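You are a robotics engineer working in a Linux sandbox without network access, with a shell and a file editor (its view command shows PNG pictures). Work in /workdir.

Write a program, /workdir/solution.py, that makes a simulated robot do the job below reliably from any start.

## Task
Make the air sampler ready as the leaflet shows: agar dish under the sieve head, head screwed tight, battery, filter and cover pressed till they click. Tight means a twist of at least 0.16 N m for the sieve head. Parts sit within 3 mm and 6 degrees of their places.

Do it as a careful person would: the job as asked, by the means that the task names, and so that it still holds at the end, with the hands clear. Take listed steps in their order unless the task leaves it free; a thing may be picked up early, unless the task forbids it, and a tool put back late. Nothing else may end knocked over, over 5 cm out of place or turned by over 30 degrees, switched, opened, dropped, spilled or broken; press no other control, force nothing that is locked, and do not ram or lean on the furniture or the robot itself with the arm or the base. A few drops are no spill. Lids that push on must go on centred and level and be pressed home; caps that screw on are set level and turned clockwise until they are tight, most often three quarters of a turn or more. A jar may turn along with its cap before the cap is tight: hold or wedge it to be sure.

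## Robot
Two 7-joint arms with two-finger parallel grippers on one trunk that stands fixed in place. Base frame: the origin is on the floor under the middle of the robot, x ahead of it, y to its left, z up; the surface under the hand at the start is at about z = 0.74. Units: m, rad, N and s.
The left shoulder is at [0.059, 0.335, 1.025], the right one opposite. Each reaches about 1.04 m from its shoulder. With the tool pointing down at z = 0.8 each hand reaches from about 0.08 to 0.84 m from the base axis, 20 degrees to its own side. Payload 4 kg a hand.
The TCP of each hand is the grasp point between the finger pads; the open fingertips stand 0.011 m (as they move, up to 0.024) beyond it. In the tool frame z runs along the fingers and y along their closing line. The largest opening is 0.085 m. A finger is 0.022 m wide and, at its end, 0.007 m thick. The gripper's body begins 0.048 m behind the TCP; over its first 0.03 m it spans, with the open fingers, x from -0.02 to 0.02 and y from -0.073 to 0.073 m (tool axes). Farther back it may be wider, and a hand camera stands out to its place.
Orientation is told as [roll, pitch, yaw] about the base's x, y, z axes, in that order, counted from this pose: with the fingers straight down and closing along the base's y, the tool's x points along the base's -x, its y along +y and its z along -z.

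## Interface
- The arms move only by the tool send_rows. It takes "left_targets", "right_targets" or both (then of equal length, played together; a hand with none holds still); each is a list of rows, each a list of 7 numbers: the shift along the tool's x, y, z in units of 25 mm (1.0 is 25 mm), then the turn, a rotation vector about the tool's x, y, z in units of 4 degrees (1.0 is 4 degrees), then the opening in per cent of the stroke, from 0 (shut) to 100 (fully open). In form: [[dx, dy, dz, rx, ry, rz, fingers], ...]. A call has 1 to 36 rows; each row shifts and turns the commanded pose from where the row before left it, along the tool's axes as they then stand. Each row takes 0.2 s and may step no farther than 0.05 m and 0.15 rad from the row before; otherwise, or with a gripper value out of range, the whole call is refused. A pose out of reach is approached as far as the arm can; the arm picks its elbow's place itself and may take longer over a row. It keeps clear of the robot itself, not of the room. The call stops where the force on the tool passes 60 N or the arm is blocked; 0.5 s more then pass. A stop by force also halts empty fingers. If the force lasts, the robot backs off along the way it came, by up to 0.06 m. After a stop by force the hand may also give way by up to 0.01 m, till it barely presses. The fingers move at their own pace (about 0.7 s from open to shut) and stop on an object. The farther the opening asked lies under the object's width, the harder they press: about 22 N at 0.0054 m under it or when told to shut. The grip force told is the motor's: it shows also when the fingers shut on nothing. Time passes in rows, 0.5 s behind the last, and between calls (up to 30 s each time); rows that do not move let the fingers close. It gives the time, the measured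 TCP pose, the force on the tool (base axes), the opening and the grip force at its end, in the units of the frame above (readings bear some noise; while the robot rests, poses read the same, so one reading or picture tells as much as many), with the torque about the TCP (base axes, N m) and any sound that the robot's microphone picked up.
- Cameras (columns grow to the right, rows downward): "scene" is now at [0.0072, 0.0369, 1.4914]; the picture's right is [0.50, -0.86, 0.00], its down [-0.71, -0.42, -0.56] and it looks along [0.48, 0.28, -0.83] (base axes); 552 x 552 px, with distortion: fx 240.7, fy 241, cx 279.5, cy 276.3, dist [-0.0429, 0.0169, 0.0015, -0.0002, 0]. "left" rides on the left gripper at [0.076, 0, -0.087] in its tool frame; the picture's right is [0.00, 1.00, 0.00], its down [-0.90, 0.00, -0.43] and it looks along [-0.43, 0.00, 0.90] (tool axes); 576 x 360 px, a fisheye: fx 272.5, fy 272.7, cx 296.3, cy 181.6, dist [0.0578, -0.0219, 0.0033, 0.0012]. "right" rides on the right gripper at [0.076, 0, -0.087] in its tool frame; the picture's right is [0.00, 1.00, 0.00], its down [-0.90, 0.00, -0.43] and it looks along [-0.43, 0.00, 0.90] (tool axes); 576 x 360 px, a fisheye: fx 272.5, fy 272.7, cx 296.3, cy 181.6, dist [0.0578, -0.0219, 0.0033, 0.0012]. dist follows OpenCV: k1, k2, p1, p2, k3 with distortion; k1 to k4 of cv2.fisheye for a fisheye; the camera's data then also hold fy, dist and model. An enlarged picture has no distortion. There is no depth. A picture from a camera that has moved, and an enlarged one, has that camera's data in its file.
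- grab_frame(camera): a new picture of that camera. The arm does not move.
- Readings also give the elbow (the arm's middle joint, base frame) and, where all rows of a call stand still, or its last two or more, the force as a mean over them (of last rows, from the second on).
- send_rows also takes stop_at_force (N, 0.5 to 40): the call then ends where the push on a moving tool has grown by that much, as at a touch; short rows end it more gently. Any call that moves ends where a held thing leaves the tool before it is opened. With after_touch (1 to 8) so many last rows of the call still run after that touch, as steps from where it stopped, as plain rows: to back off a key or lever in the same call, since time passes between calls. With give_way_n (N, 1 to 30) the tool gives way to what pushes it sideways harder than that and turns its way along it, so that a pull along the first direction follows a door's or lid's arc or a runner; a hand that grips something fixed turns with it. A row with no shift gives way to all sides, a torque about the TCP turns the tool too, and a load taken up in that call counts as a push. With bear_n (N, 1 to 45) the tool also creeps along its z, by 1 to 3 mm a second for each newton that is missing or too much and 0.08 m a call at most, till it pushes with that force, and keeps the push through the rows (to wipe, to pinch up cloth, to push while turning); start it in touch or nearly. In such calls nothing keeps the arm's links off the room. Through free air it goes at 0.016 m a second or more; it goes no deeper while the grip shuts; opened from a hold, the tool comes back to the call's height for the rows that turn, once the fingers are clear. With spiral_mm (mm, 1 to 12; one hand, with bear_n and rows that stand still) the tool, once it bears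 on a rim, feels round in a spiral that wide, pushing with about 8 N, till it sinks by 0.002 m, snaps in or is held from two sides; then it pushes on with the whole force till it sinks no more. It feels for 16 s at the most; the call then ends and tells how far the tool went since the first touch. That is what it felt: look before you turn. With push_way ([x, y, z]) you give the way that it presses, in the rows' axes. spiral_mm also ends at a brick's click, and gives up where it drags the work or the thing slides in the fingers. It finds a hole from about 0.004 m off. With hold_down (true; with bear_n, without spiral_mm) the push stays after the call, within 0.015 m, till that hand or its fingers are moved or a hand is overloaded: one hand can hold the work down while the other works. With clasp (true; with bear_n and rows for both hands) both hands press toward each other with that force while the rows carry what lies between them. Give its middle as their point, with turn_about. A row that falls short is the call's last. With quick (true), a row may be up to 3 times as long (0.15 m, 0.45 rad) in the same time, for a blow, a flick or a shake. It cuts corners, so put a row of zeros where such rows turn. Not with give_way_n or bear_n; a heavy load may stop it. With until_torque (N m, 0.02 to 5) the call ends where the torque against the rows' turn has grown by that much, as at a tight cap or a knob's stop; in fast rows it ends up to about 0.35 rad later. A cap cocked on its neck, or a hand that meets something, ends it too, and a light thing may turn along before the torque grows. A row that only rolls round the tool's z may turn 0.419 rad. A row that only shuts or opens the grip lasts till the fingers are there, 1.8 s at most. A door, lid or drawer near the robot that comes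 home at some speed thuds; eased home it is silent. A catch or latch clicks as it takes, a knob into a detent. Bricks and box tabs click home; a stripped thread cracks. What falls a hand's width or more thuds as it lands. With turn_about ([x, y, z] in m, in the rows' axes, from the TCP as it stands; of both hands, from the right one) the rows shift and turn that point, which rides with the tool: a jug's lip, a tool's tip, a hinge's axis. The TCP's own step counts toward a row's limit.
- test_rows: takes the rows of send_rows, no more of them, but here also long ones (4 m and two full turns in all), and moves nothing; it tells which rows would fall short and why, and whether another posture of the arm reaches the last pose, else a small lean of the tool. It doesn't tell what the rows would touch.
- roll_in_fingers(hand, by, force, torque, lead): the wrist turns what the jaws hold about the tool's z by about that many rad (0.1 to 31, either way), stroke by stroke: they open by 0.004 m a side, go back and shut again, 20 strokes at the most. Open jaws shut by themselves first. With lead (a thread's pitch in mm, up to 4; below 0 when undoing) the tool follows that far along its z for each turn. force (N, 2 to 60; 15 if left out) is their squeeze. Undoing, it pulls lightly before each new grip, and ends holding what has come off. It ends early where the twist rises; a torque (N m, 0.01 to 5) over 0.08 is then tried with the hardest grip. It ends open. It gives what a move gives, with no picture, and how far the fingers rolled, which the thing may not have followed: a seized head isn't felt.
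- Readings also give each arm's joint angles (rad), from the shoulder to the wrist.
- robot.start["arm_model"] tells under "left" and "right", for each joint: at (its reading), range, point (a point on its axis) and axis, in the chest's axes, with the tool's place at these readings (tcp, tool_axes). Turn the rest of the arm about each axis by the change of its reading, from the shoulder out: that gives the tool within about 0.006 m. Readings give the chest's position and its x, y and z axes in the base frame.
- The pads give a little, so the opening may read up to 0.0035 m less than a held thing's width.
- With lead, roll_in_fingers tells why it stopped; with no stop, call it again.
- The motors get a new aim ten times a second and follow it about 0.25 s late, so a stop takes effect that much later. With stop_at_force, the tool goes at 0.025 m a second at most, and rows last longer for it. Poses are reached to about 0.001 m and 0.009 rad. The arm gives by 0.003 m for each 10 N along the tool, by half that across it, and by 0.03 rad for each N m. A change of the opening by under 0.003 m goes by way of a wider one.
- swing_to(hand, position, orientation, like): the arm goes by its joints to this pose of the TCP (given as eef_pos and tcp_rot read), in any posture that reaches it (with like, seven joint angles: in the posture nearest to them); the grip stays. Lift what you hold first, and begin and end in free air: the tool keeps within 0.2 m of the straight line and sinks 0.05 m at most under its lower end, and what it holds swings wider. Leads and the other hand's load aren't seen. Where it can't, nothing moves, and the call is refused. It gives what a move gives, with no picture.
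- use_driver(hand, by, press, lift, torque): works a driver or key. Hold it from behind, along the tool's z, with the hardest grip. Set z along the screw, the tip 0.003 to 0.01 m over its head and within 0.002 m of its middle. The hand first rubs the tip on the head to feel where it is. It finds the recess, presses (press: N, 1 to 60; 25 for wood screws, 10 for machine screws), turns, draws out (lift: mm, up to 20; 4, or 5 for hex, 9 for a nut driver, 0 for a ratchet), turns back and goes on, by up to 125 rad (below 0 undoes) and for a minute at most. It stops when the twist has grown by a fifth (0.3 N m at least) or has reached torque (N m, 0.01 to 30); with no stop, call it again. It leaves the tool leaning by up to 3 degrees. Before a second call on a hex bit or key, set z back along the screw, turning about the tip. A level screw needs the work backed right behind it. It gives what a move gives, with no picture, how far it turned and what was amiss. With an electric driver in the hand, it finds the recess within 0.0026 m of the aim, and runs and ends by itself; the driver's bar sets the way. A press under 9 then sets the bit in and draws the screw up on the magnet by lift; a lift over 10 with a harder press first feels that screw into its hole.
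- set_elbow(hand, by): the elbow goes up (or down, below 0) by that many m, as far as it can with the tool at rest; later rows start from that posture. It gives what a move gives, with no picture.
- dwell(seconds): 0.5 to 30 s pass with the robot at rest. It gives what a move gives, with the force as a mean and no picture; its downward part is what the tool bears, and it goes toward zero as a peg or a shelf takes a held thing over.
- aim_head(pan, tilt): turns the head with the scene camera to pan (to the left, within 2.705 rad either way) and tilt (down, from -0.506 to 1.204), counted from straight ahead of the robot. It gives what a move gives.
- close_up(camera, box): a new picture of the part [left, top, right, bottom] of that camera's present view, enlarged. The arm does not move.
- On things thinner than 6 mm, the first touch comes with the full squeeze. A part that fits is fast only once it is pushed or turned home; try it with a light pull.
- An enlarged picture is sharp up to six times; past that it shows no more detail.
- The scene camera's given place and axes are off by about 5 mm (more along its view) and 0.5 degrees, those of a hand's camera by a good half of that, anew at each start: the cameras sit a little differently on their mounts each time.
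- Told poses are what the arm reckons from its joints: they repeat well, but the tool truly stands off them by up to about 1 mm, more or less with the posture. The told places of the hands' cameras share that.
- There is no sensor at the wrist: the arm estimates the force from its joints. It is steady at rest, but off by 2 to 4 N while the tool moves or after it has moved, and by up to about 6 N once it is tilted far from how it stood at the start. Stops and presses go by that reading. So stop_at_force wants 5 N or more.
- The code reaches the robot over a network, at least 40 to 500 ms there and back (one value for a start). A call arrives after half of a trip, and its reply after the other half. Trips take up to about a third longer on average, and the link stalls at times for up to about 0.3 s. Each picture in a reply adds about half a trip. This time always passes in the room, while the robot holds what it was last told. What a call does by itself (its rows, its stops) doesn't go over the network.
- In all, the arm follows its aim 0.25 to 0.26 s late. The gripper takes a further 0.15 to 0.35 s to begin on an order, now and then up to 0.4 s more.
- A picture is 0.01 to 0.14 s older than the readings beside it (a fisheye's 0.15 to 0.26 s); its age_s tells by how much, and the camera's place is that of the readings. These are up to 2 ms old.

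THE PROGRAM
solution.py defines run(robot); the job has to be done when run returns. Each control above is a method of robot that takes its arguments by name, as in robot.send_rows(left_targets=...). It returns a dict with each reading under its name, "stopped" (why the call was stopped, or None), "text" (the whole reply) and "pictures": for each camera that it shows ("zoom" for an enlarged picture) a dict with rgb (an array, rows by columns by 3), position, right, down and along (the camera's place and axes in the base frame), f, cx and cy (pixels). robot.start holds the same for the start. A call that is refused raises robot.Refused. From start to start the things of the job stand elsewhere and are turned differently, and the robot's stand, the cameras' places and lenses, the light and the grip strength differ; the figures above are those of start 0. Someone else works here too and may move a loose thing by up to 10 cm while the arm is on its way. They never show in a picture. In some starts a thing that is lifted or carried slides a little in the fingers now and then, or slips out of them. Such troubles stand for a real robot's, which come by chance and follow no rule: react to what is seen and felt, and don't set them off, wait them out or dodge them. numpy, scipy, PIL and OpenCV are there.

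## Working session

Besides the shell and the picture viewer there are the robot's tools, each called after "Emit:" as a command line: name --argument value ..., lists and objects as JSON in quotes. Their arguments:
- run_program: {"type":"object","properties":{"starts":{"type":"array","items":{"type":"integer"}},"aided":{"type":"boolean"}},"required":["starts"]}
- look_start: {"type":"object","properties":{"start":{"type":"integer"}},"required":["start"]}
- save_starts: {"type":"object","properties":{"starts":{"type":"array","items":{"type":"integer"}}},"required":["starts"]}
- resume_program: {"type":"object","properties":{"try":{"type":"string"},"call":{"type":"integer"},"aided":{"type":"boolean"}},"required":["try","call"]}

Start 0 reads:
time: 0.0
left_eef_pos: [0.4514, 0.6022, 1.0734]
left_tcp_rot: [0.0, 0.0, 0.0]
left_force: [0.0, 0.0, 0.0]
left_moment: [0.0, 0.0, 0.0]
left_opening: 0.0853
left_grip_force: 0.0
left_joint angles: [-0.271, 0.422, 0.55, 1.281, -0.216, 1.497, -2.347]
left_elbow: [0.2268, 0.383, 1.4069]
right_eef_pos: [0.3766, 0.0127, 1.0257]
right_tcp_rot: [0.0, -0.002, 0.0]
right_force: [0.0, 0.0, 0.0]
right_moment: [0.0, 0.0, 0.0]
right_opening: 0.0853
right_grip_force: 0.1
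right_joint angles: [0.812, 0.394, -0.017, 1.428, 0.009, 1.319, 2.313]
right_elbow: [0.175, -0.216, 1.413]
chest position: [-0.0001, 0.0, 1.0249]
chest axes: [[1.0, 0.0004, 0.0], [-0.0004, 1.0, 0.0], [0.0, 0.0, 1.0]]
head pan, tilt: [0.529, 0.976]
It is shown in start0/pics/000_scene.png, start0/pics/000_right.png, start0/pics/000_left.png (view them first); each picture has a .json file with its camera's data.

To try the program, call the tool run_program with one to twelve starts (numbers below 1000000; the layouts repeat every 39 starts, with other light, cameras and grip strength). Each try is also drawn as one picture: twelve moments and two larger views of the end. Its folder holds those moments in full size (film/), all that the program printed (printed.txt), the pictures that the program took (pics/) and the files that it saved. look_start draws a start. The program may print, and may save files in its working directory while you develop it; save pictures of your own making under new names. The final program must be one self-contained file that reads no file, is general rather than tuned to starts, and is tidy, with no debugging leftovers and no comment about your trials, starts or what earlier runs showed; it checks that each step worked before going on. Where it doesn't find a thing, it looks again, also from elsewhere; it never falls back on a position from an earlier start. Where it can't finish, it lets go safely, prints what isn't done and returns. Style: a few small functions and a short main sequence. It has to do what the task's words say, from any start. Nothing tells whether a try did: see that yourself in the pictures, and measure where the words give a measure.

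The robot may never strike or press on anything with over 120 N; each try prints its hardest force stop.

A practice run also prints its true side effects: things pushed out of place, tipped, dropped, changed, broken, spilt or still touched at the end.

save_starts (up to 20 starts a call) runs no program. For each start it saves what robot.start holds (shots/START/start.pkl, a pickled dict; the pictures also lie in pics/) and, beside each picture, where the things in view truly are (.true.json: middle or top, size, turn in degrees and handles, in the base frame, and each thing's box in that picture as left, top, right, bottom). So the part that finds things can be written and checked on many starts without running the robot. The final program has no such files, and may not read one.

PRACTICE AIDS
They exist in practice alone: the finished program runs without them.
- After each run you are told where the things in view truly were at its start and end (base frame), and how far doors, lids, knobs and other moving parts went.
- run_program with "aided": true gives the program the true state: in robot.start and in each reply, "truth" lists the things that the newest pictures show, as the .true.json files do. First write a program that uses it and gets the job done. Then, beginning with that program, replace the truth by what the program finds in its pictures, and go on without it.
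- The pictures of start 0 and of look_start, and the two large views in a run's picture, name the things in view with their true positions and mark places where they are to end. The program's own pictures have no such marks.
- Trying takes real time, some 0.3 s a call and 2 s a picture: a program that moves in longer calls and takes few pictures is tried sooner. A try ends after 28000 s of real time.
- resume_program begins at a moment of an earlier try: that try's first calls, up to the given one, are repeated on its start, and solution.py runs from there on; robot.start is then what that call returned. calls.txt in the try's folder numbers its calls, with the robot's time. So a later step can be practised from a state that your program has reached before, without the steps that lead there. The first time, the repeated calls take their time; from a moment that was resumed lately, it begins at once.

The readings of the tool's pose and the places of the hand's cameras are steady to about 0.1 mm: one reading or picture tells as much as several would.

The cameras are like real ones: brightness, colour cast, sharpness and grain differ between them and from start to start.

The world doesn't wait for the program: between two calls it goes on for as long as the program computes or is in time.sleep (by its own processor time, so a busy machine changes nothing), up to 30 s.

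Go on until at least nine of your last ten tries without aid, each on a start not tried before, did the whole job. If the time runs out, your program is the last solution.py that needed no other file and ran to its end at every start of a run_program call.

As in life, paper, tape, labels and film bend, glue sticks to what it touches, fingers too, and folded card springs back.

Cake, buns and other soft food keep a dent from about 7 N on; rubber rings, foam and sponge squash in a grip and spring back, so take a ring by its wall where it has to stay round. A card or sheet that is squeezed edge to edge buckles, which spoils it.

```bash
cd /workdir; ls -laR . | head -50; cat start0/pics/*.json; nproc; free -g
```

```text
.:
total 16
drwxr-xr-x  4 agent agent 4096 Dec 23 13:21 .
drwxr-xr-x 22 root  root  4096 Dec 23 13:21 ..
drwxr-xr-x  2 agent agent 4096 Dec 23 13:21 pics
drwxr-xr-x  3 agent agent 4096 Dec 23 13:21 start0

./pics:
total 8
drwxr-xr-x 2 agent agent 4096 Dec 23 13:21 .
drwxr-xr-x 4 agent agent 4096 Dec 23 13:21 ..

./start0:
total 12
drwxr-xr-x 3 agent agent 4096 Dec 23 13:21 .
drwxr-xr-x 4 agent agent 4096 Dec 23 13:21 ..
drwxr-xr-x 2 agent agent 4096 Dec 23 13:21 pics

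./start0/pics:
total 1028
drwxr-xr-x 2 agent agent   4096 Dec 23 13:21 .
drwxr-xr-x 3 agent agent   4096 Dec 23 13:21 ..
-rw-r--r-- 1 agent agent    272 Jan  1  1970 000_left.json
-rw-r--r-- 1 agent agent 351215 Jan  1  1970 000_left.png
-rw-r--r-- 1 agent agent    271 Jan  1  1970 000_right.json
-rw-r--r-- 1 agent agent 311033 Jan  1  1970 000_right.png
-rw-r--r-- 1 agent agent    277 Jan  1  1970 000_scene.json
-rw-r--r-- 1 agent agent 366402 Jan  1  1970 000_scene.png
{"position": [0.3749, 0.6016, 1.1603], "right": [-0.0007, 1.0, -0.0011], "down": [0.9019, 0.001, 0.4319], "along": [0.4319, -0.0007, -0.9019], "f": 272.5, "cx": 296.3, "cy": 181.6, "fy": 272.7, "dist": [0.0578, -0.0219, 0.0033, 0.0012], "model": "fisheye", "age_s": 0.222}{"position": [0.2995, 0.0128, 1.1114], "right": [0.0004, 1.0, -0.0009], "down": [0.9016, 0.0001, 0.4325], "along": [0.4325, -0.001, -0.9016], "f": 272.5, "cx": 296.3, "cy": 181.6, "fy": 272.7, "dist": [0.0578, -0.0219, 0.0033, 0.0012], "model": "fisheye", "age_s": 0.193}{"position": [0.0072, 0.0369, 1.4914], "right": [0.5044, -0.8635, 0.0], "down": [-0.7146, -0.4174, -0.5614], "along": [0.4847, 0.2831, -0.8276], "f": 240.7, "cx": 279.5, "cy": 276.3, "fy": 241.0, "dist": [-0.0429, 0.0169, 0.0015, -0.0002, 0], "model": "radial", "age_s": 0.108}2
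               total        used        free      shared  buff/cache   available
Mem:               3           0           3           0           0           3
Swap:              0           0           0
```

View /workdir/start0/pics/000_scene.png

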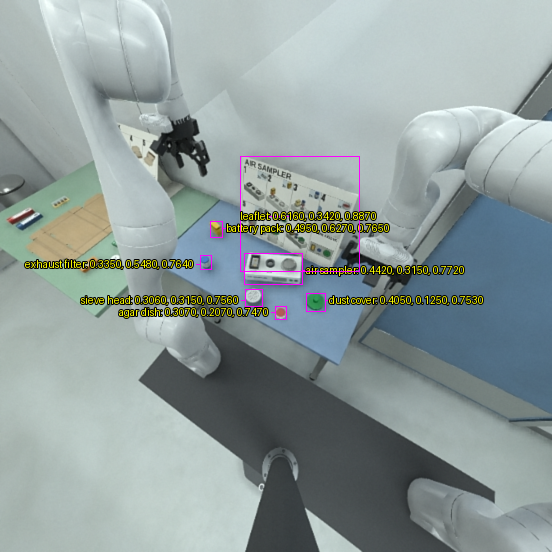

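View /workdir/start0/pics/000_right.png

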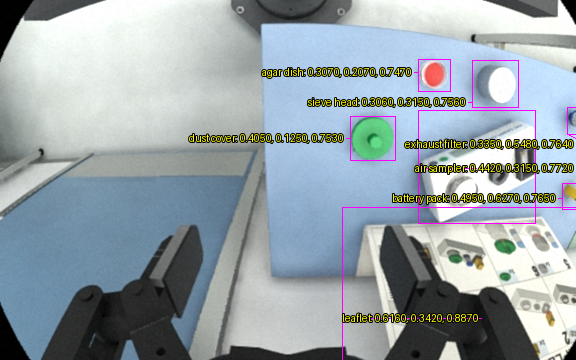

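View /workdir/start0/pics/000_left.png

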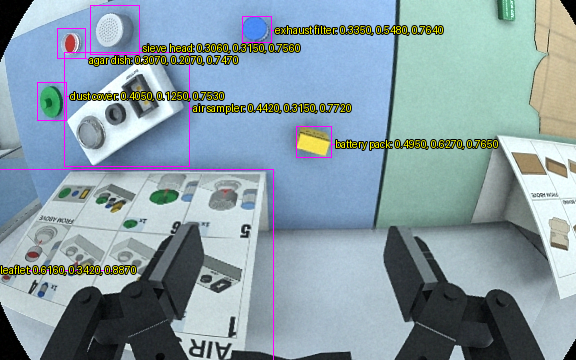

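```bash
cd /workdir; cat > solution.py <<'EOF'
import numpy as np
def run(robot):
    s = robot.start
    for k,v in s.items():
        if k not in ('pictures',): print(k, repr(v))
    for k,v in s['pictures'].items():
        print(k, {a:b for a,b in v.items() if a!='rgb'})
    r = robot.close_up(camera='scene', box=[235,150,365,280])
    print(r['text']); print(r.keys())
    print({a:b for a,b in r['pictures']['zoom'].items() if a!='rgb'}, r['pictures']['zoom']['rgb'].shape)
    r = robot.close_up(camera='scene', box=[235,235,330,330])
    r = robot.close_up(camera='scene', box=[180,200,272,292])
    r = robot.close_up(camera='left', box=[40,40,200,170])
    r = robot.close_up(camera='left', box=[266,110,362,170])
    r = robot.close_up(camera='left', box=[210,0,306,60])
    r = robot.close_up(camera='left', box=[50,0,146,60])
    r = robot.close_up(camera='right', box=[325,108,421,168])
    r = robot.close_up(camera='right', box=[410,45,530,120])
EOF
```

```text
(no output)
```

Emit:
run_program --starts '[0]' --aided true

```text
start 0: the program ran to its end; ended at 4 s after 9 calls; force stops 0; side effects: none; picture: runs/001_start0/film.png
truly, at the start (base frame, m): air sampler middle [0.442, 0.315, 0.772], turned -66.0 degrees; agar dish middle [0.307, 0.207, 0.747], turned 32.0 degrees; battery pack middle [0.495, 0.627, 0.765], turned -16.0 degrees; exhaust filter middle [0.335, 0.548, 0.764], turned 86.0 degrees; sieve head middle [0.306, 0.315, 0.756], turned 169.0 degrees; dust cover middle [0.405, 0.125, 0.753], turned 119.0 degrees; leaflet middle [0.616, 0.342, 0.887], turned -90.0 degrees
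truly, at the end (base frame, m): air sampler middle [0.442, 0.315, 0.772], turned -66.0 degrees; agar dish middle [0.307, 0.207, 0.747], turned 32.0 degrees; battery pack middle [0.495, 0.627, 0.765], turned -16.0 degrees; exhaust filter middle [0.335, 0.548, 0.764], turned 86.0 degrees; sieve head middle [0.306, 0.315, 0.756], turned 169.0 degrees; dust cover middle [0.405, 0.125, 0.753], turned 119.0 degrees; leaflet middle [0.616, 0.342, 0.887], turned -90.0 degrees
, 0.1092, 0.9123], [-0.6863, 0.6952, 0.2138], [0.6983, 0.712, -0.0735], [-0.714, 0.7002, -0.0004], [0.0007, 0.0001, -1.0]], 'slides': [False, False, False, False, False, False, False], 'tcp': [0.4517, 0.602, 0.0485], 'tool_axes': [[-1.0, -0.0005, -0.0007], [-0.0005, 1.0, 0.0001], [0.0007, 0.0001, -1.0]]}, 'right': {'at': [0.81123, 0.39444, -0.0171, 1.42716, 0.00803, 1.31912, 2.31204], 'range': [[-3.05433, 3.05433], [-2.19911, 2.19911], [-3.05433, 3.05433], [0.03491, 2.53073], [-3.05433, 3.05433], [-2.04204, 2.04204], [-3.05433, 3.05433]], 'point': [[0.06, -0.33, -0.1284], [0.0639, -0.3337, 0.0], [0.1242, -0.2795, 0.1942], [0.1752, -0.2165, 0.3885], [0.307, -0.0634, 0.3368], [0.3762, 0.0124, 0.3105], [0.3763, 0.0124, 0.143]], 'axis': [[0.0, 0.0, 1.0], [-0.7251, 0.6886, 0.0], [-0.2647, -0.2787, -0.9232], [-0.7359, 0.6771, 0.0066], [-0.6547, -0.714, 0.2482], [-0.7372, 0.6756, -0.0012], [-0.0014, 0.0002, 1.0]], 'slides': [False, False, False, False, False, False, False], 'tcp': [0.3765, 0.0124, 0.001], 'tool_axes': [[-1.0, 0.0005, -0.0014], [0.0005, 1.0, -0.0002], [0.0014, -0.0002, -1.0]]}}
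scene {'position': array([0.0072, 0.0369, 1.4914]), 'right': array([ 0.5044, -0.8635,  0.    ]), 'down': array([-0.7146, -0.4174, -0.5614]), 'along': array([ 0.4847,  0.2831, -0.8276]), 'f': 240.7, 'cx': 279.5, 'cy': 276.3, 'fy': 241.0, 'dist': array([-0.0429,  0.0169,  0.0015, -0.0002,  0.    ]), 'model': 'radial', 'age_s': 0.108}
right {'position': array([0.2995, 0.0128, 1.1114]), 'right': array([ 4.e-04,  1.e+00, -9.e-04]), 'down': array([9.016e-01, 1.000e-04, 4.325e-01]), 'along': array([ 0.4325, -0.001 , -0.9016]), 'f': 272.5, 'cx': 296.3, 'cy': 181.6, 'fy': 272.7, 'dist': array([ 0.0578, -0.0219,  0.0033,  0.0012]), 'model': 'fisheye', 'age_s': 0.193}
left {'position': array([0.3749, 0.6016, 1.1603]), 'right': array([-7.0e-04,  1.0e+00, -1.1e-03]), 'down': array([0.9019, 0.001 , 0.4319]), 'along': array([ 4.319e-01, -7.000e-04, -9.019e-01]), 'f': 272.5, 'cx': 296.3, 'cy': 181.6, 'fy': 272.7, 'dist': array([ 0.0578, -0.0219,  0.0033,  0.0012]), 'model': 'fisheye', 'age_s': 0.222}
4.18 times; it has an f, cx and cy of its own
dict_keys(['stopped', 'text', '4.18 times; it has an f, cx and cy of its own', 'truth', 'pictures'])
{'position': array([0.0073, 0.0368, 1.4914]), 'right': array([ 0.504 , -0.8637,  0.    ]), 'down': array([-0.7148, -0.4171, -0.5614]), 'along': array([ 0.4848,  0.2829, -0.8276]), 'f': 1005.8, 'cx': 188.4, 'cy': 536.5, 'age_s': 0.111} (552, 552, 3)
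```

Emit:
save_starts --starts '[0,1,2,3,4,5,6,7,8,9,10,11,12,13,14,15,16,17,18,19]'

```text
shots/0: start.pkl, pics/000_scene.true.json, pics/000_right.true.json, pics/000_left.true.json
shots/1: start.pkl, pics/000_scene.true.json, pics/000_right.true.json, pics/000_left.true.json
shots/2: start.pkl, pics/000_scene.true.json, pics/000_right.true.json, pics/000_left.true.json
shots/3: start.pkl, pics/000_scene.true.json, pics/000_right.true.json, pics/000_left.true.json
shots/4: start.pkl, pics/000_scene.true.json, pics/000_right.true.json, pics/000_left.true.json
shots/5: start.pkl, pics/000_scene.true.json, pics/000_right.true.json, pics/000_left.true.json
shots/6: start.pkl, pics/000_scene.true.json, pics/000_right.true.json, pics/000_left.true.json
shots/7: start.pkl, pics/000_scene.true.json, pics/000_right.true.json, pics/000_left.true.json
shots/8: start.pkl, pics/000_scene.true.json, pics/000_right.true.json, pics/000_left.true.json
shots/9: start.pkl, pics/000_scene.true.json, pics/000_right.true.json, pics/000_left.true.json
shots/10: start.pkl, pics/000_scene.true.json, pics/000_right.true.json, pics/000_left.true.json
shots/11: start.pkl, pics/000_scene.true.json, pics/000_right.true.json, pics/000_left.true.json
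shots/12: start.pkl, pics/000_scene.true.json, pics/000_right.true.json, pics/000_left.true.json
shots/13: start.pkl, pics/000_scene.true.json, pics/000_right.true.json, pics/000_left.true.json
shots/14: start.pkl, pics/000_scene.true.json, pics/000_right.true.json, pics/000_left.true.json
shots/15: start.pkl, pics/000_scene.true.json, pics/000_right.true.json, pics/000_left.true.json
shots/16: start.pkl, pics/000_scene.true.json, pics/000_right.true.json, pics/000_left.true.json
shots/17: start.pkl, pics/000_scene.true.json, pics/000_right.true.json, pics/000_left.true.json
shots/18: start.pkl, pics/000_scene.true.json, pics/000_right.true.json, pics/000_left.true.json
shots/19: start.pkl, pics/000_scene.true.json, pics/000_right.true.json, pics/000_left.true.json
```

```bash
cd /workdir; ls -R runs/001_start0; cat runs/001_start0/printed.txt | cut -c1-3500; cat shots/0/pics/000_scene.true.json; cat runs/001_start0/calls.txt
```

```text
runs/001_start0:
calls.txt
film
film.png
pics
printed.txt
solution.py

runs/001_start0/film:
00_0s.png
01_0s.png
02_0s.png
03_0s.png
04_0s.png
05_0s.png
06_4s.png
07_4s.png
08_4s.png
09_4s.png
10_4s.png
11_4s.png

runs/001_start0/pics:
000_left.json
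000_left.png
000_right.json
000_right.png
000_scene.json
000_scene.png
001_zoom.json
001_zoom.png
002_zoom.json
002_zoom.png
003_zoom.json
003_zoom.png
004_zoom.json
004_zoom.png
005_zoom.json
005_zoom.png
006_zoom.json
006_zoom.png
007_zoom.json
007_zoom.png
008_zoom.json
008_zoom.png
009_zoom.json
009_zoom.png
stopped None
text 'time: 0.0\nleft_eef_pos: [0.4514, 0.6022, 1.0734]\nleft_tcp_rot: [0.0, 0.0, 0.0]\nleft_force: [0.0, 0.0, 0.0]\nleft_moment: [0.0, 0.0, 0.0]\nleft_opening: 0.0853\nleft_grip_force: 0.0\nleft_joint angles: [-0.271, 0.422, 0.55, 1.281, -0.216, 1.497, -2.347]\nleft_elbow: [0.2268, 0.383, 1.4069]\nright_eef_pos: [0.3766, 0.0127, 1.0257]\nright_tcp_rot: [0.0, -0.002, 0.0]\nright_force: [0.0, 0.0, 0.0]\nright_moment: [0.0, 0.0, 0.0]\nright_opening: 0.0853\nright_grip_force: 0.1\nright_joint angles: [0.812, 0.394, -0.017, 1.428, 0.009, 1.319, 2.313]\nright_elbow: [0.175, -0.216, 1.413]\nchest position: [-0.0001, 0.0, 1.0249]\nchest axes: [[1.0, 0.0004, 0.0], [-0.0004, 1.0, 0.0], [0.0, 0.0, 1.0]]\nhead pan, tilt: [0.529, 0.976]'
time 0.0
left_eef_pos [0.4514, 0.6022, 1.0734]
left_tcp_rot [0.0, 0.0, 0.0]
left_force [0.0, 0.0, 0.0]
left_moment [0.0, 0.0, 0.0]
left_opening 0.0853
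left_grip_force 0.0
left_joint angles [-0.271, 0.422, 0.55, 1.281, -0.216, 1.497, -2.347]
left_elbow [0.2268, 0.383, 1.4069]
right_eef_pos [0.3766, 0.0127, 1.0257]
right_tcp_rot [0.0, -0.002, 0.0]
right_force [0.0, 0.0, 0.0]
right_moment [0.0, 0.0, 0.0]
right_opening 0.0853
right_grip_force 0.1
right_joint angles [0.812, 0.394, -0.017, 1.428, 0.009, 1.319, 2.313]
right_elbow [0.175, -0.216, 1.413]
chest position [-0.0001, 0.0, 1.0249]
chest axes [[1.0, 0.0004, 0.0], [-0.0004, 1.0, 0.0], [0.0, 0.0, 1.0]]
head pan, tilt [0.529, 0.976]
truth [{'name': 'air sampler', 'centre': [0.442, 0.315, 0.772], 'size': [0.2, 0.096, 0.065], 'yaw': -66.0, 'tilt': 0, 'foot_top_z': [0.74, 0.805]}, {'name': 'agar dish', 'centre': [0.307, 0.207, 0.747], 'size': [0.038, 0.038, 0.015], 'yaw': 32.0, 'tilt': 0, 'foot_top_z': [0.74, 0.755]}, {'name': 'battery pack', 'centre': [0.495, 0.627, 0.765], 'size': [0.022, 0.044, 0.051], 'yaw': -16.0, 'tilt': 0, 'foot_top_z': [0.74, 0.791]}, {'name': 'exhaust filter', 'centre': [0.335, 0.548, 0.764], 'size': [0.032, 0.032, 0.049], 'yaw': 86.0, 'tilt': 0, 'foot_top_z': [0.74, 0.789]}, {'name': 'sieve head', 'centre': [0.306, 0.315, 0.756], 'size': [0.055, 0.055, 0.032], 'yaw': 169.0, 'tilt': 0, 'foot_top_z': [0.74, 0.772]}, {'name': 'dust cover', 'centre': [0.405, 0.125, 0.753], 'size': [0.062, 0.062, 0.027], 'yaw': 119.0, 'tilt': 0, 'foot_top_z': [0.74, 0.767]}, {'name': 'leaflet', 'centre': [0.616, 0.342, 0.887], 'size': [0.42, 0.121, 0.295], 'yaw': -90.0, 'tilt': 0, 'foot_top_z': [0.74, 1.035]}]
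arm_model {'left': {'at': [-0.26983, 0.42202, 0.54908, 1.28037, -0.21642, 1.49662, -2.34694], 'range': [[-3.05433, 3.05433], [-2.19911, 2.19911], [-3.05433, 3.05433], [0.03491, 2.53073], [-3.05433, 3.05433], [-2.04204, 2.04204], [-3.05433, 3.05433]], 'point': [[0.06, 0.33, -0.1284], [0.0586, 0.3352, 0.0], [0.1399, 0.3643, 0.1919], [0.2273, 0.3828, 0.3825], [0.3773, 0.5268, 0.3658], [0.4514, 0.6021, 0.358], [0.4516, 0.602, 0.1906]], 'axis': [[0.0, 0.0, -1.0], [-0.2666, 0.9638, 0.0], [0.3948, 0.1092, 0.9123], [-0.6863, 0.6952, 0.2138], [0.6983, 0.712, -0.0735], [-0.714, 0.7002, -0.0004], [0.0007, 0.0001, -1.0]], 'slides': [False, False, False, False, False, False, False], 'tcp': [0.4517, 0.602, 0.0485], 'tool_axes': [[-1.0, -0.0005, -0.0007], [-0.0005, 1.0, 0.0001], [0.0007, 0.0001, -1.0]]}, 'right': {'at': [0.81123, 0.39444, -0.0171, 1.42716, 0.00803, 1.31912, 2.31204], 'range': [[-3.05433, 3.05433], [-2.19911, 2.19911], [-3.05433, 3.05433], [0.03491, 2.53073], [-3.05433, 3.05433], [-2.04204, 2.04204], [-3.05433, 3.05433]], 'point': [[0.06, -0.33, -0.1284], [0.0639, -0.3337, 0.0], [0.1242, -0.2795, 0.1942], [0.1752, -0.2165, 0.3885], [0.307, -0.0634, 0.3368], [0.3762, 0.0124, 0.3105], [0.3763, 0.0124, 0.143]], 'axis': [[0.0, 0.0, 1.0], [-0.7251, 0.6886, 0.0], [-0.2647, -0.2787, -0.9232], [-0.7359, 0.6771, 0.0066], [-0.6547, -0.714, 0.2482], [-0.7372, 0.6756, -0.0012], [-0.0014, 0.0002, 1.0]], 'slides': [False, False, False, False, False, False, False], 'tcp': [0.3765, 0.0124, 0.001], 'tool_axes': [[-1.0, 0.0005, -0.0014], [0.0005, 1.0, -0.0002], [0.0014, -0.0002, -1.0]]}}
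scene {'position': array([0.0072, 0.0369, 1.4914]), 'right': array([ 0.5044, -0.8635,  0.    ]), 'down': array([-0.7146, -0.4174, -0.5614]), 'along': array([ 0.4847,  0.2831, -0.8276]), 'f': 240.7, 'cx': 279.5, 'cy': 276.3, 'fy': 241.0, 'dist': array([-0.0429,  0.0169,  0.0015, -0.0002,  0.    ]), 'model': 'radial', 'age_s': 0.108}
right {'position': array([0.2995, 0.0128, 1.1114]), 'right': array([ 4.e-04,  1.e+00, -9.e-04]), 'down': array([9.016e-01, 1.000e-04, 4.325e-01]), 'along': array([ 0.4325, -0.001 , -0.9016]), 'f': 272.5, 'cx': 296.3, 'cy': 181.6, 'fy': 272.7, 'dist': array([ 0.0578, -0.0219,  0.0033,  0.0012]), 'model': 'fisheye', 'age_s': 0.193}
left {'position': array([0.3749, 0.6016, 1.1603]), 'right': array([-7.0e-04,  1.0e+00, -1.1e-03]), 'down': array([0.9019, 0.001 , 0.4319]), 'along': array([ 4.319e-01, -7.000e-04, -9.019e-01]), 'f': 272.5, 'cx': 296.3, 'cy': 181.6, 'fy': 272.7, 'dist': array([ 0.0578, -0.0219,  0.0033,  0.0012]), 'model': 'fisheye', 'age_s': 0.222}
4.18 times; it has an f, cx and cy of its own
dict_keys(['stopped', 'text', '4.18 times; it has an f, cx and cy of its own', 'truth', 'pictures'])
{'position': array([0.0073, 0.0368, 1.4914]), 'right': array([ 0.504 , -0.8637,  0.    ]), 'down': array([-0.7148, -0.4171, -0.5614]), 'along': array([ 0.4848,  0.2829, -0.8276]), 'f': 1005.8, 'cx': 188.4, 'cy': 536.5, 'age_s': 0.111} (552, 552, 3)
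{"time_s": 0.0, "things": [{"name": "air sampler", "centre": [0.442, 0.315, 0.772], "size": [0.2, 0.096, 0.065], "yaw": -66.0, "tilt": 0, "foot_top_z": [0.74, 0.805], "box": [244, 253, 302, 284]}, {"name": "agar dish", "centre": [0.307, 0.207, 0.747], "size": [0.038, 0.038, 0.015], "yaw": 32.0, "tilt": 0, "foot_top_z": [0.74, 0.755], "box": [275, 306, 286, 319]}, {"name": "battery pack", "centre": [0.495, 0.627, 0.765], "size": [0.022, 0.044, 0.051], "yaw": -16.0, "tilt": 0, "foot_top_z": [0.74, 0.791], "box": [210, 221, 222, 237]}, {"name": "exhaust filter", "centre": [0.335, 0.548, 0.764], "size": [0.032, 0.032, 0.049], "yaw": 86.0, "tilt": 0, "foot_top_z": [0.74, 0.789], "box": [200, 255, 211, 269]}, {"name": "sieve head", "centre": [0.306, 0.315, 0.756], "size": [0.055, 0.055, 0.032], "yaw": 169.0, "tilt": 0, "foot_top_z": [0.74, 0.772], "box": [245, 289, 262, 306]}, {"name": "dust cover", "centre": [0.405, 0.125, 0.753], "size": [0.062, 0.062, 0.027], "yaw": 119.0, "tilt": 0, "foot_top_z": [0.74, 0.767], "box": [306, 293, 325, 311]}, {"name": "leaflet", "centre": [0.616, 0.342, 0.887], "size": [0.42, 0.121, 0.295], "yaw": -90.0, "tilt": 0, "foot_top_z": [0.74, 1.035], "box": [240, 156, 359, 271]}]}1 0.2 s close_up
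2 0.6 s close_up
3 1.1 s close_up
4 1.5 s close_up
5 2.0 s close_up
6 2.4 s close_up
7 3.0 s close_up
8 3.5 s close_up
9 4.0 s close_up
```

```bash
cd /workdir; mkdir -p tools tmp; cat > tools/mont.py <<'EOF'
import sys, cv2, numpy as np
def mont(out, files, cols=3, scale=1.0):
    ims=[cv2.imread(f) if isinstance(f,str) else f for f in files]
    ims=[cv2.resize(i,None,fx=scale,fy=scale,interpolation=cv2.INTER_CUBIC if scale>1 else cv2.INTER_AREA) for i in ims]
    h=max(i.shape[0] for i in ims); w=max(i.shape[1] for i in ims)
    rows=(len(ims)+cols-1)//cols
    M=np.zeros((rows*h,cols*w,3),np.uint8)
    for k,i in enumerate(ims):
        r,c=divmod(k,cols); M[r*h:r*h+i.shape[0],c*w:c*w+i.shape[1]]=i
        if isinstance(files[k],str): cv2.putText(M,files[k][-32:],(c*w+3,r*h+12),0,0.4,(255,0,255),1)
    cv2.imwrite(out,M)
if __name__=='__main__':
    mont(sys.argv[1], sys.argv[4:], int(sys.argv[2]), float(sys.argv[3]))
EOF
python3 tools/mont.py tmp/a.png 1 2.2 runs/001_start0/pics/001_zoom.png; python3 tools/mont.py tmp/b.png 3 1 runs/001_start0/pics/00[2-9]_zoom.png
```

```text
(no output)
```

View /workdir/tmp/a.png

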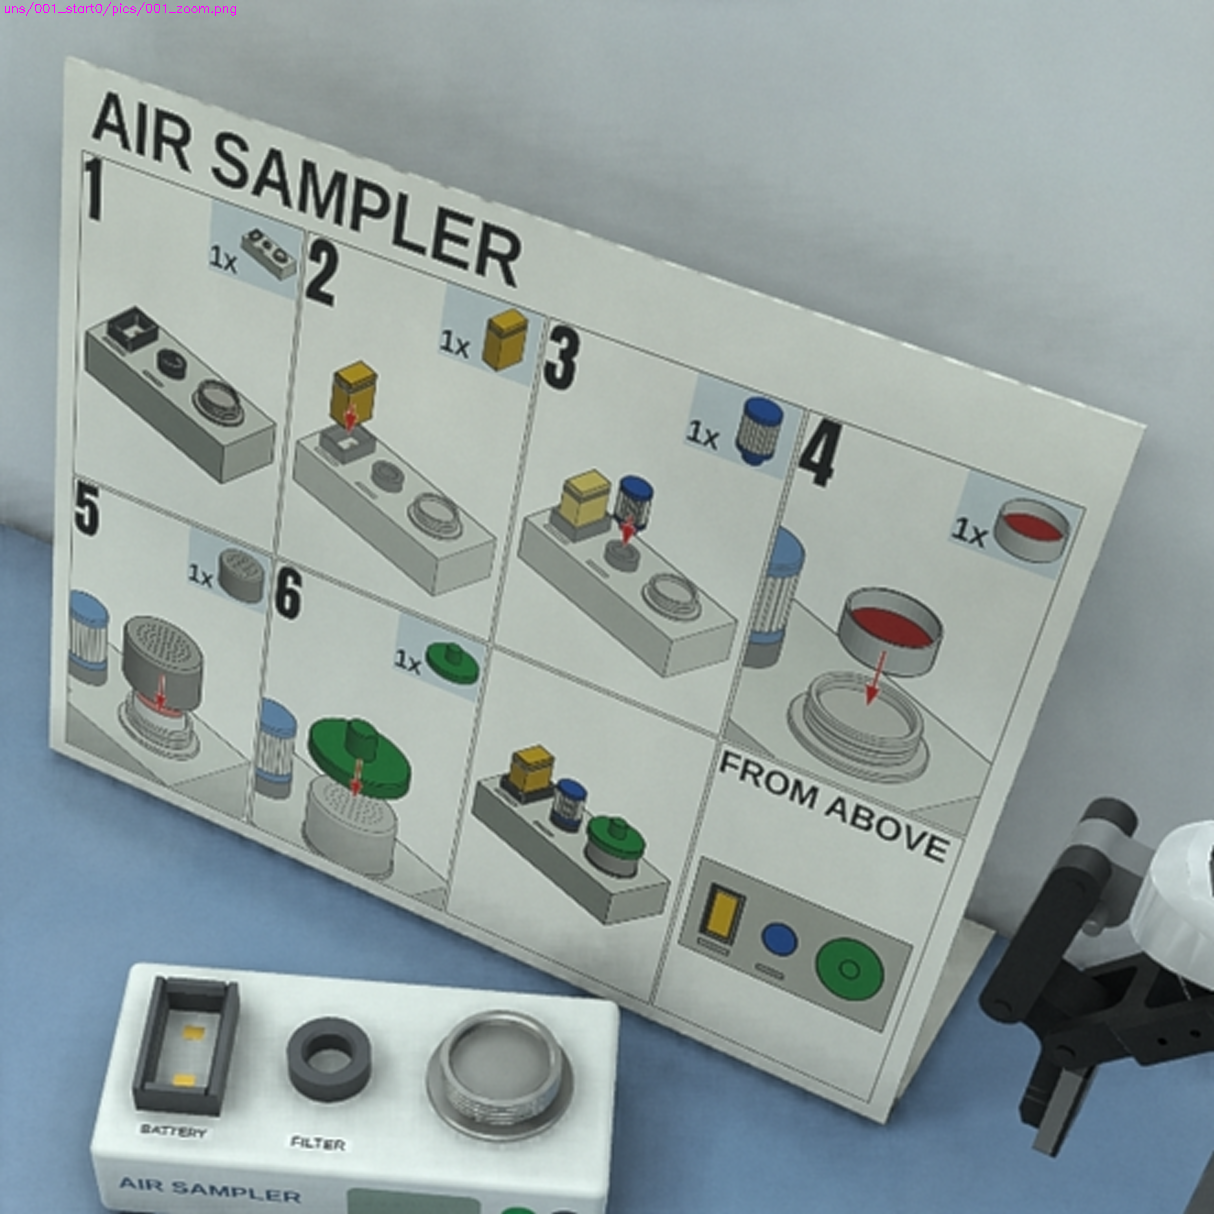

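View /workdir/tmp/b.png

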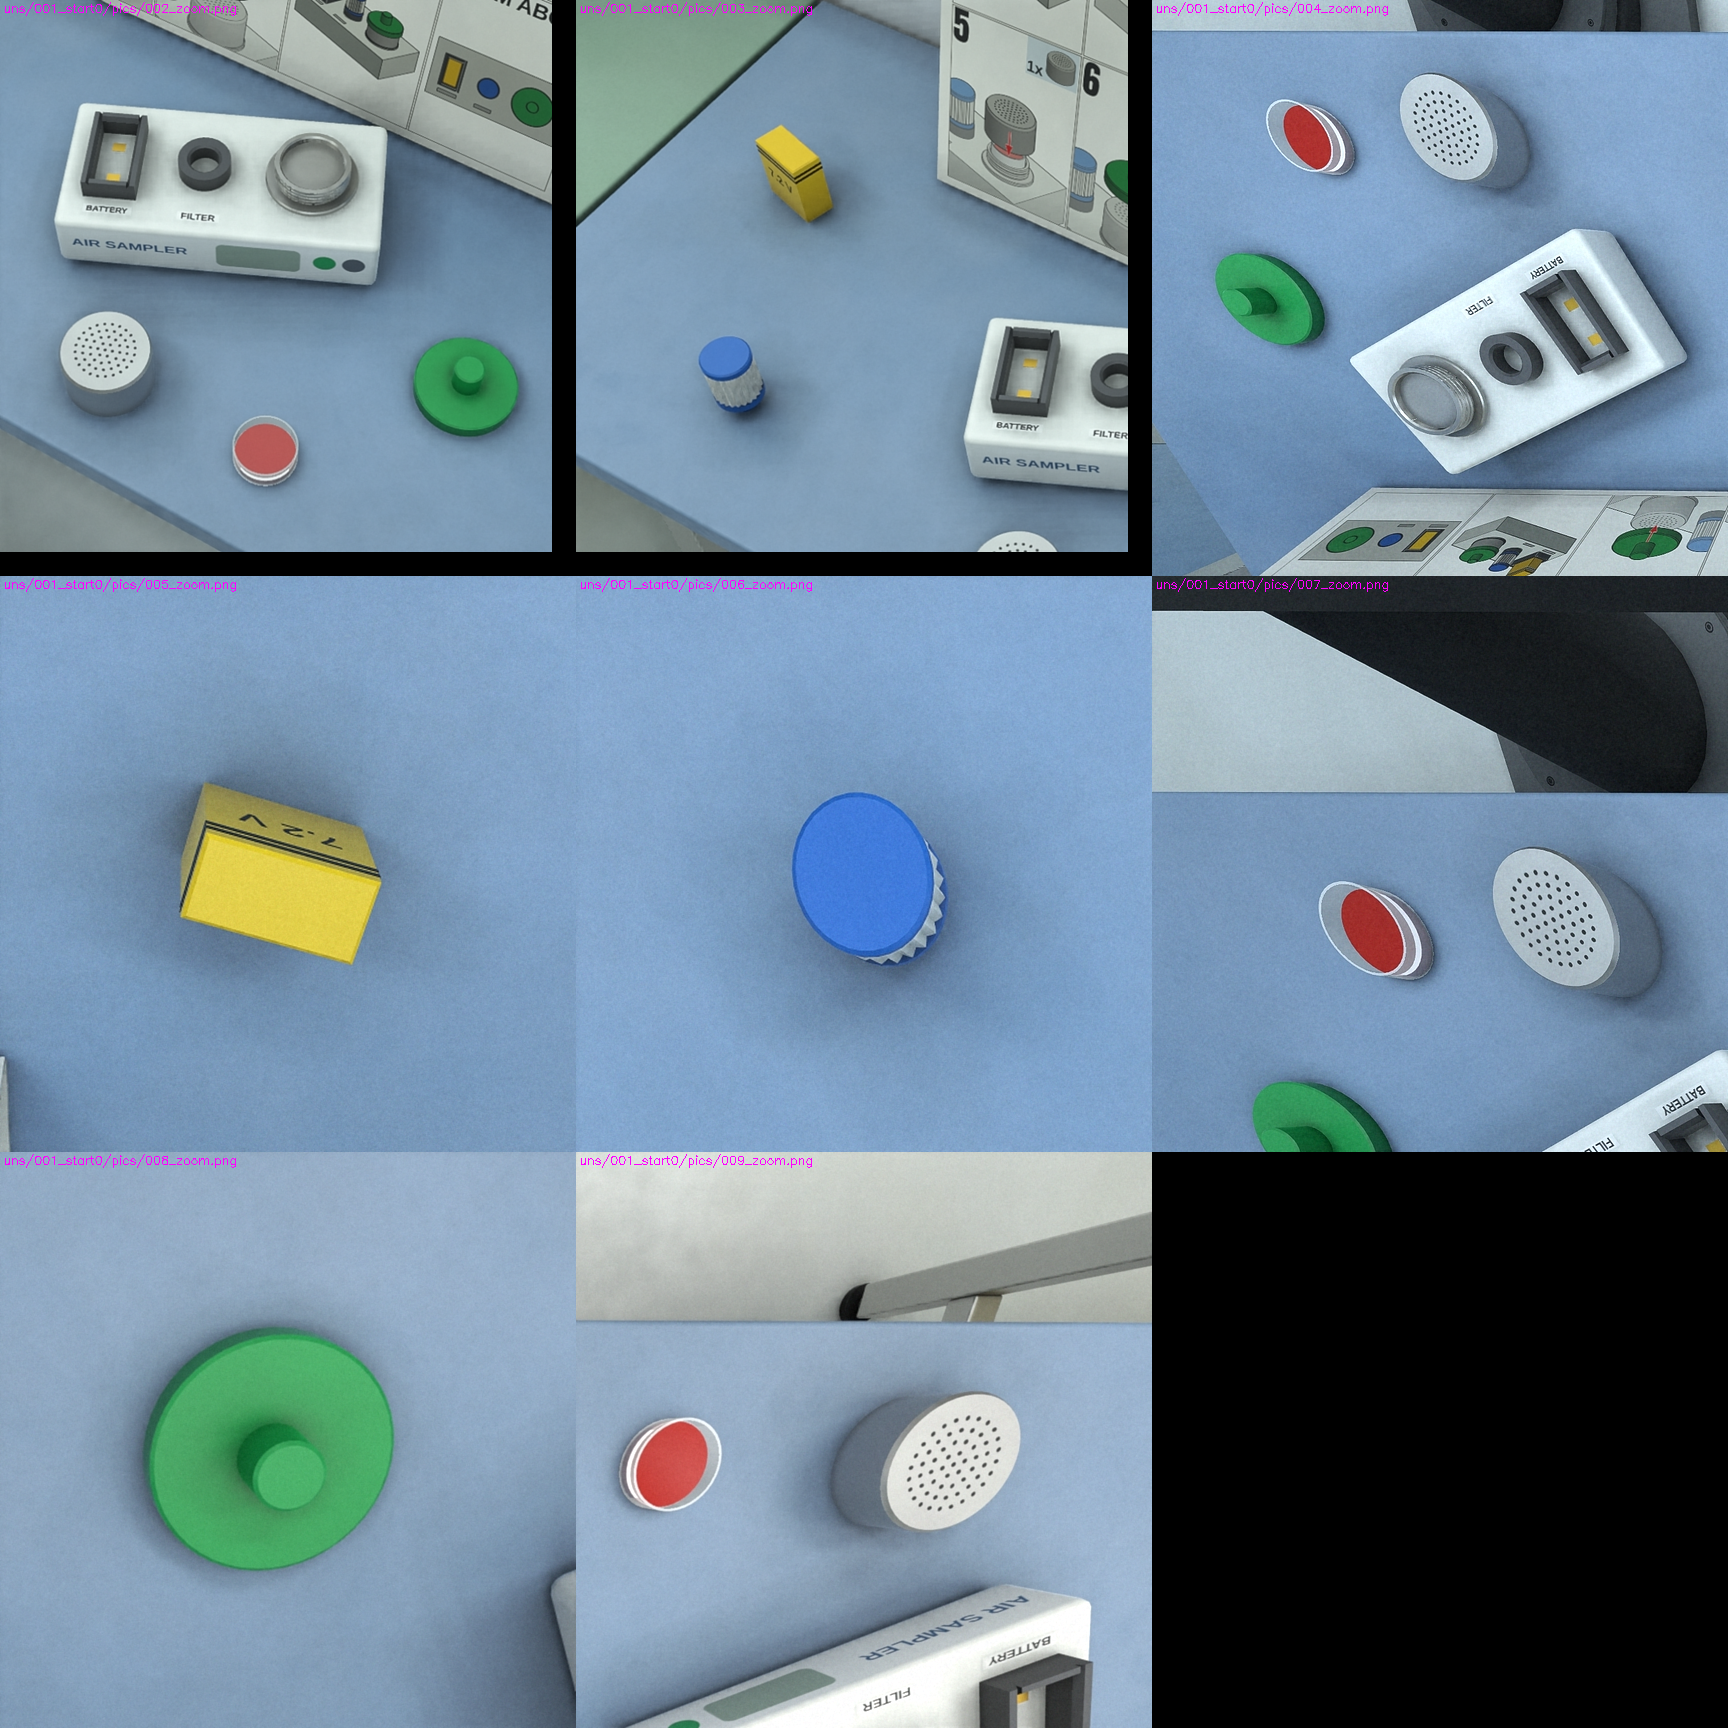

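```bash
cd /workdir; python3 - <<'EOF'
import json,pickle
for s in range(20):
    d={}
    for c in ('scene','left','right'):
        for t in json.load(open(f'shots/{s}/pics/000_{c}.true.json'))['things']: d[t['name']]=t
    st=pickle.load(open(f'shots/{s}/start.pkl','rb'))
    print(s, 'L',st['left_eef_pos'],'R',st['right_eef_pos'],st['head pan, tilt'], st['chest position'][2], 'f',st['pictures']['scene']['f'],st['pictures']['left']['f'])
    print('    ', ' | '.join(f"{n.split()[-1][:5]} {t['centre'][0]:.2f},{t['centre'][1]:.2f} {[round(x*1000) for x in t['size']]} {t['yaw']:.0f}" for n,t in d.items()), d['air sampler']['foot_top_z'])
EOF
python3 tools/mont.py tmp/a.png 4 0.9 shots/{1,2,3,4,5,6,7,8,9,10,11,12}/pics/000_scene.png
```

```text
0 L [0.4514, 0.6022, 1.0734] R [0.3766, 0.0127, 1.0257] [0.529, 0.976] 1.0249 f 240.7 272.5
     sampl 0.44,0.32 [200, 96, 65] -66 | dish 0.31,0.21 [38, 38, 15] 32 | pack 0.49,0.63 [22, 44, 51] -16 | filte 0.34,0.55 [32, 32, 49] 86 | head 0.31,0.32 [55, 55, 32] 169 | cover 0.41,0.12 [62, 62, 27] 119 | leafl 0.62,0.34 [420, 121, 295] -90 [0.74, 0.805]
1 L [0.3575, 0.5483, 1.1005] R [0.3758, 0.0116, 1.1056] [1.035, 0.977] 1.0248 f 226.2 272.5
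     sampl 0.36,0.41 [200, 96, 65] -69 | dish 0.23,0.61 [38, 38, 15] -118 | pack 0.39,0.60 [22, 44, 51] -9 | filte 0.47,0.64 [32, 32, 49] 86 | head 0.43,0.22 [55, 55, 32] 77 | cover 0.29,0.24 [62, 62, 27] -110 | leafl 0.57,0.39 [420, 121, 295] -91 [0.74, 0.805]
2 L [0.4511, 0.6021, 1.0495] R [0.454, 0.0735, 1.0265] [0.696, 0.929] 1.0248 f 247.8 272.5
     sampl 0.41,0.38 [200, 96, 65] 29 | dish 0.35,0.20 [38, 38, 15] 79 | pack 0.34,0.59 [22, 44, 51] -126 | filte 0.48,0.57 [32, 32, 49] -127 | head 0.45,0.23 [55, 55, 32] -88 | cover 0.38,0.11 [62, 62, 27] 35 | leafl 0.61,0.37 [420, 121, 295] -91 [0.74, 0.805]
3 L [0.4087, 0.6213, 1.0493] R [0.3737, 0.0444, 1.0598] [0.494, 1.065] 1.0248 f 231.8 272.5
     sampl 0.34,0.32 [200, 96, 65] -32 | dish 0.43,0.18 [38, 38, 15] 82 | pack 0.31,0.49 [22, 44, 51] -122 | filte 0.29,0.55 [32, 32, 49] 172 | head 0.32,0.10 [55, 55, 32] 141 | cover 0.44,0.09 [62, 62, 27] 60 | leafl 0.55,0.40 [420, 121, 295] -88 [0.74, 0.805]
4 L [0.4871, 0.2406, 1.0371] R [0.413, -0.2018, 1.0757] [-0.026, 0.794] 1.0248 f 269.6 272.5
     sampl 0.62,-0.00 [200, 96, 65] 112 | dish 0.55,-0.27 [38, 38, 15] 81 | pack 0.71,0.10 [22, 44, 51] 138 | filte 0.76,0.08 [32, 32, 49] -80 | head 0.56,-0.17 [55, 55, 32] 31 | cover 0.42,-0.17 [62, 62, 27] -14 [0.74, 0.805]
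5 L [0.4789, 0.5804, 1.0447] R [0.37, 0.0673, 0.9779] [0.426, 0.997] 1.0249 f 233.5 272.5
     sampl 0.41,0.28 [200, 96, 65] 87 | dish 0.35,0.07 [38, 38, 15] -4 | pack 0.52,0.55 [22, 44, 51] 163 | filte 0.41,0.45 [32, 32, 49] -88 | head 0.52,0.23 [55, 55, 32] 123 | cover 0.49,0.12 [62, 62, 27] -105 | leafl 0.66,0.31 [420, 121, 295] -90 [0.74, 0.805]
6 L [0.4436, 0.1211, 1.0732] R [0.5428, -0.3382, 1.004] [-0.101, 0.949] 1.0248 f 246.1 272.5
     sampl 0.64,-0.11 [200, 96, 65] -131 | dish 0.55,-0.05 [38, 38, 15] 11 | pack 0.60,0.04 [22, 44, 51] 72 | filte 0.70,0.17 [32, 32, 49] 156 | head 0.53,-0.34 [55, 55, 32] -49 | cover 0.39,-0.26 [62, 62, 27] -37 | leafl 0.76,-0.18 [420, 121, 295] -135 [0.74, 0.805]
7 L [0.5146, 0.1756, 1.0341] R [0.4621, -0.2857, 1.0995] [-0.346, 0.831] 1.0248 f 293.9 272.5
     sampl 0.60,-0.10 [200, 96, 65] 90 | dish 0.38,-0.20 [38, 38, 15] 163 | pack 0.70,0.07 [22, 44, 51] 133 | filte 0.73,0.03 [32, 32, 49] -133 | head 0.46,-0.22 [55, 55, 32] 44 | cover 0.38,-0.32 [62, 62, 27] -63 | leafl 0.77,-0.21 [420, 121, 295] -130 [0.74, 0.805]
8 L [0.5175, 0.1645, 1.0094] R [0.4016, -0.2242, 1.1041] [-0.038, 0.941] 1.0249 f 241.3 272.5
     sampl 0.63,-0.05 [200, 96, 65] -167 | dish 0.48,-0.01 [38, 38, 15] 140 | pack 0.58,0.10 [22, 44, 51] 102 | filte 0.79,0.07 [32, 32, 49] 25 | head 0.55,-0.23 [55, 55, 32] 38 | cover 0.38,-0.26 [62, 62, 27] -108 | leafl 0.76,-0.18 [420, 121, 295] -135 [0.74, 0.805]
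9 L [0.4565, 0.2944, 1.0708] R [0.4412, -0.131, 1.041] [0.206, 0.777] 1.0248 f 276.3 272.5
     sampl 0.66,0.13 [200, 96, 65] 7 | dish 0.55,0.22 [38, 38, 15] -87 | pack 0.81,0.35 [22, 44, 51] 128 | filte 0.76,0.23 [32, 32, 49] 180 | head 0.54,-0.06 [55, 55, 32] 154 | cover 0.47,0.01 [62, 62, 27] -22 | leafl 0.76,-0.04 [420, 121, 295] -135 [0.74, 0.805]
10 L [0.4064, 0.3603, 1.0902] R [0.4542, -0.072, 1.089] [0.197, 0.998] 1.0246 f 265.2 272.5
     sampl 0.68,0.24 [200, 96, 65] 26 | dish 0.45,-0.00 [38, 38, 15] 136 | pack 0.57,0.12 [22, 44, 51] 41 | filte 0.79,0.07 [32, 32, 49] 119 | head 0.50,0.10 [55, 55, 32] -129 | cover 0.34,-0.14 [62, 62, 27] -102 | leafl 0.63,-0.13 [420, 121, 295] -137 [0.74, 0.805]
11 L [0.4818, 0.574, 1.0213] R [0.3738, 0.0422, 1.0902] [0.735, 1.098] 1.0247 f 227.3 272.5
     sampl 0.40,0.38 [200, 96, 65] -69 | dish 0.24,0.18 [38, 38, 15] -61 | pack 0.33,0.56 [22, 44, 51] 125 | filte 0.33,0.68 [32, 32, 49] -51 | head 0.38,0.21 [55, 55, 32] -45 | cover 0.27,0.08 [62, 62, 27] 70 | leafl 0.56,0.36 [420, 121, 295] -90 [0.74, 0.805]
12 L [0.4975, 0.5647, 1.0179] R [0.3694, 0.0706, 0.9773] [0.497, 1.014] 1.0247 f 275.6 272.5
     sampl 0.43,0.37 [200, 96, 65] -126 | dish 0.50,0.10 [38, 38, 15] 59 | pack 0.29,0.27 [22, 44, 51] 167 | filte 0.49,0.55 [32, 32, 49] -173 | head 0.41,0.06 [55, 55, 32] -173 | cover 0.33,0.13 [62, 62, 27] -38 | leafl 0.61,0.30 [420, 121, 295] -89 [0.74, 0.805]
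13 L [0.4742, 0.2654, 1.0588] R [0.4488, -0.0969, 1.0291] [-0.096, 0.881] 1.0247 f 282.0 272.5
     sampl 0.69,0.10 [200, 96, 65] -144 | dish 0.35,0.00 [38, 38, 15] -2 | pack 0.61,0.17 [22, 44, 51] -118 | filte 0.66,0.21 [32, 32, 49] -42 | head 0.51,0.02 [55, 55, 32] -144 | cover 0.45,-0.07 [62, 62, 27] -13 | leafl 0.72,-0.07 [420, 121, 295] -135 [0.74, 0.805]
14 L [0.3837, 0.5645, 1.0567] R [0.3751, 0.0305, 1.0959] [0.698, 0.99] 1.0247 f 277.0 272.5
     sampl 0.32,0.41 [200, 96, 65] -91 | dish 0.30,0.10 [38, 38, 15] 77 | pack 0.28,0.58 [22, 44, 51] 173 | filte 0.46,0.64 [32, 32, 49] -136 | head 0.34,0.23 [55, 55, 32] -57 | cover 0.43,0.09 [62, 62, 27] -111 | leafl 0.55,0.32 [420, 121, 295] -90 [0.74, 0.805]
15 L [0.4514, 0.0882, 1.0838] R [0.4075, -0.2128, 1.1024] [-0.335, 0.981] 1.0249 f 237.8 272.5
     sampl 0.51,-0.15 [200, 96, 65] 152 | dish 0.50,-0.35 [38, 38, 15] -101 | pack 0.65,0.02 [22, 44, 51] -120 | filte 0.71,0.05 [32, 32, 49] 122 | head 0.57,-0.01 [55, 55, 32] -178 | cover 0.34,-0.18 [62, 62, 27] -173 | leafl 0.78,-0.16 [420, 121, 295] -135 [0.74, 0.805]
16 L [0.5262, 0.1366, 1.018] R [0.5326, -0.3615, 1.0221] [-0.077, 0.953] 1.025 f 273.2 272.5
     sampl 0.61,-0.02 [200, 96, 65] -70 | dish 0.54,-0.17 [38, 38, 15] -166 | pack 0.69,0.09 [22, 44, 51] -38 | filte 0.74,0.18 [32, 32, 49] -81 | head 0.48,-0.28 [55, 55, 32] 82 | cover 0.41,-0.08 [62, 62, 27] 17 | leafl 0.76,-0.18 [420, 121, 295] -135 [0.74, 0.805]
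17 L [0.4165, 0.1949, 1.0806] R [0.5001, -0.2133, 1.0475] [0.073, 0.942] 1.0251 f 224.6 272.5
     sampl 0.69,0.06 [200, 96, 65] 62 | dish 0.32,-0.12 [38, 38, 15] -80 | pack 0.66,0.24 [22, 44, 51] 29 | filte 0.46,0.04 [32, 32, 49] -103 | head 0.49,-0.17 [55, 55, 32] 83 | cover 0.35,-0.20 [62, 62, 27] -12 | leafl 0.72,-0.14 [420, 121, 295] -135 [0.74, 0.805]
18 L [0.3892, 0.4913, 1.1077] R [0.3719, 0.056, 1.0786] [0.412, 1.028] 1.0247 f 242.6 272.5
     sampl 0.45,0.28 [200, 96, 65] -23 | dish 0.49,0.04 [38, 38, 15] -87 | pack 0.35,0.46 [22, 44, 51] -119 | filte 0.47,0.57 [32, 32, 49] -85 | head 0.49,0.12 [55, 55, 32] -140 | cover 0.37,0.02 [62, 62, 27] 47 | leafl 0.65,0.30 [420, 121, 295] -87 [0.74, 0.805]
19 L [0.5039, 0.3284, 1.0226] R [0.3746, -0.0354, 1.0695] [0.218, 1.004] 1.0249 f 272.9 272.5
     sampl 0.76,0.24 [200, 96, 65] 139 | dish 0.45,-0.07 [38, 38, 15] 69 | pack 0.57,0.01 [22, 44, 51] 96 | filte 0.70,0.11 [32, 32, 49] 120 | head 0.66,0.16 [55, 55, 32] -124 | cover 0.34,-0.03 [62, 62, 27] 62 | leafl 0.71,-0.09 [420, 121, 295] -134 [0.74, 0.805]
```

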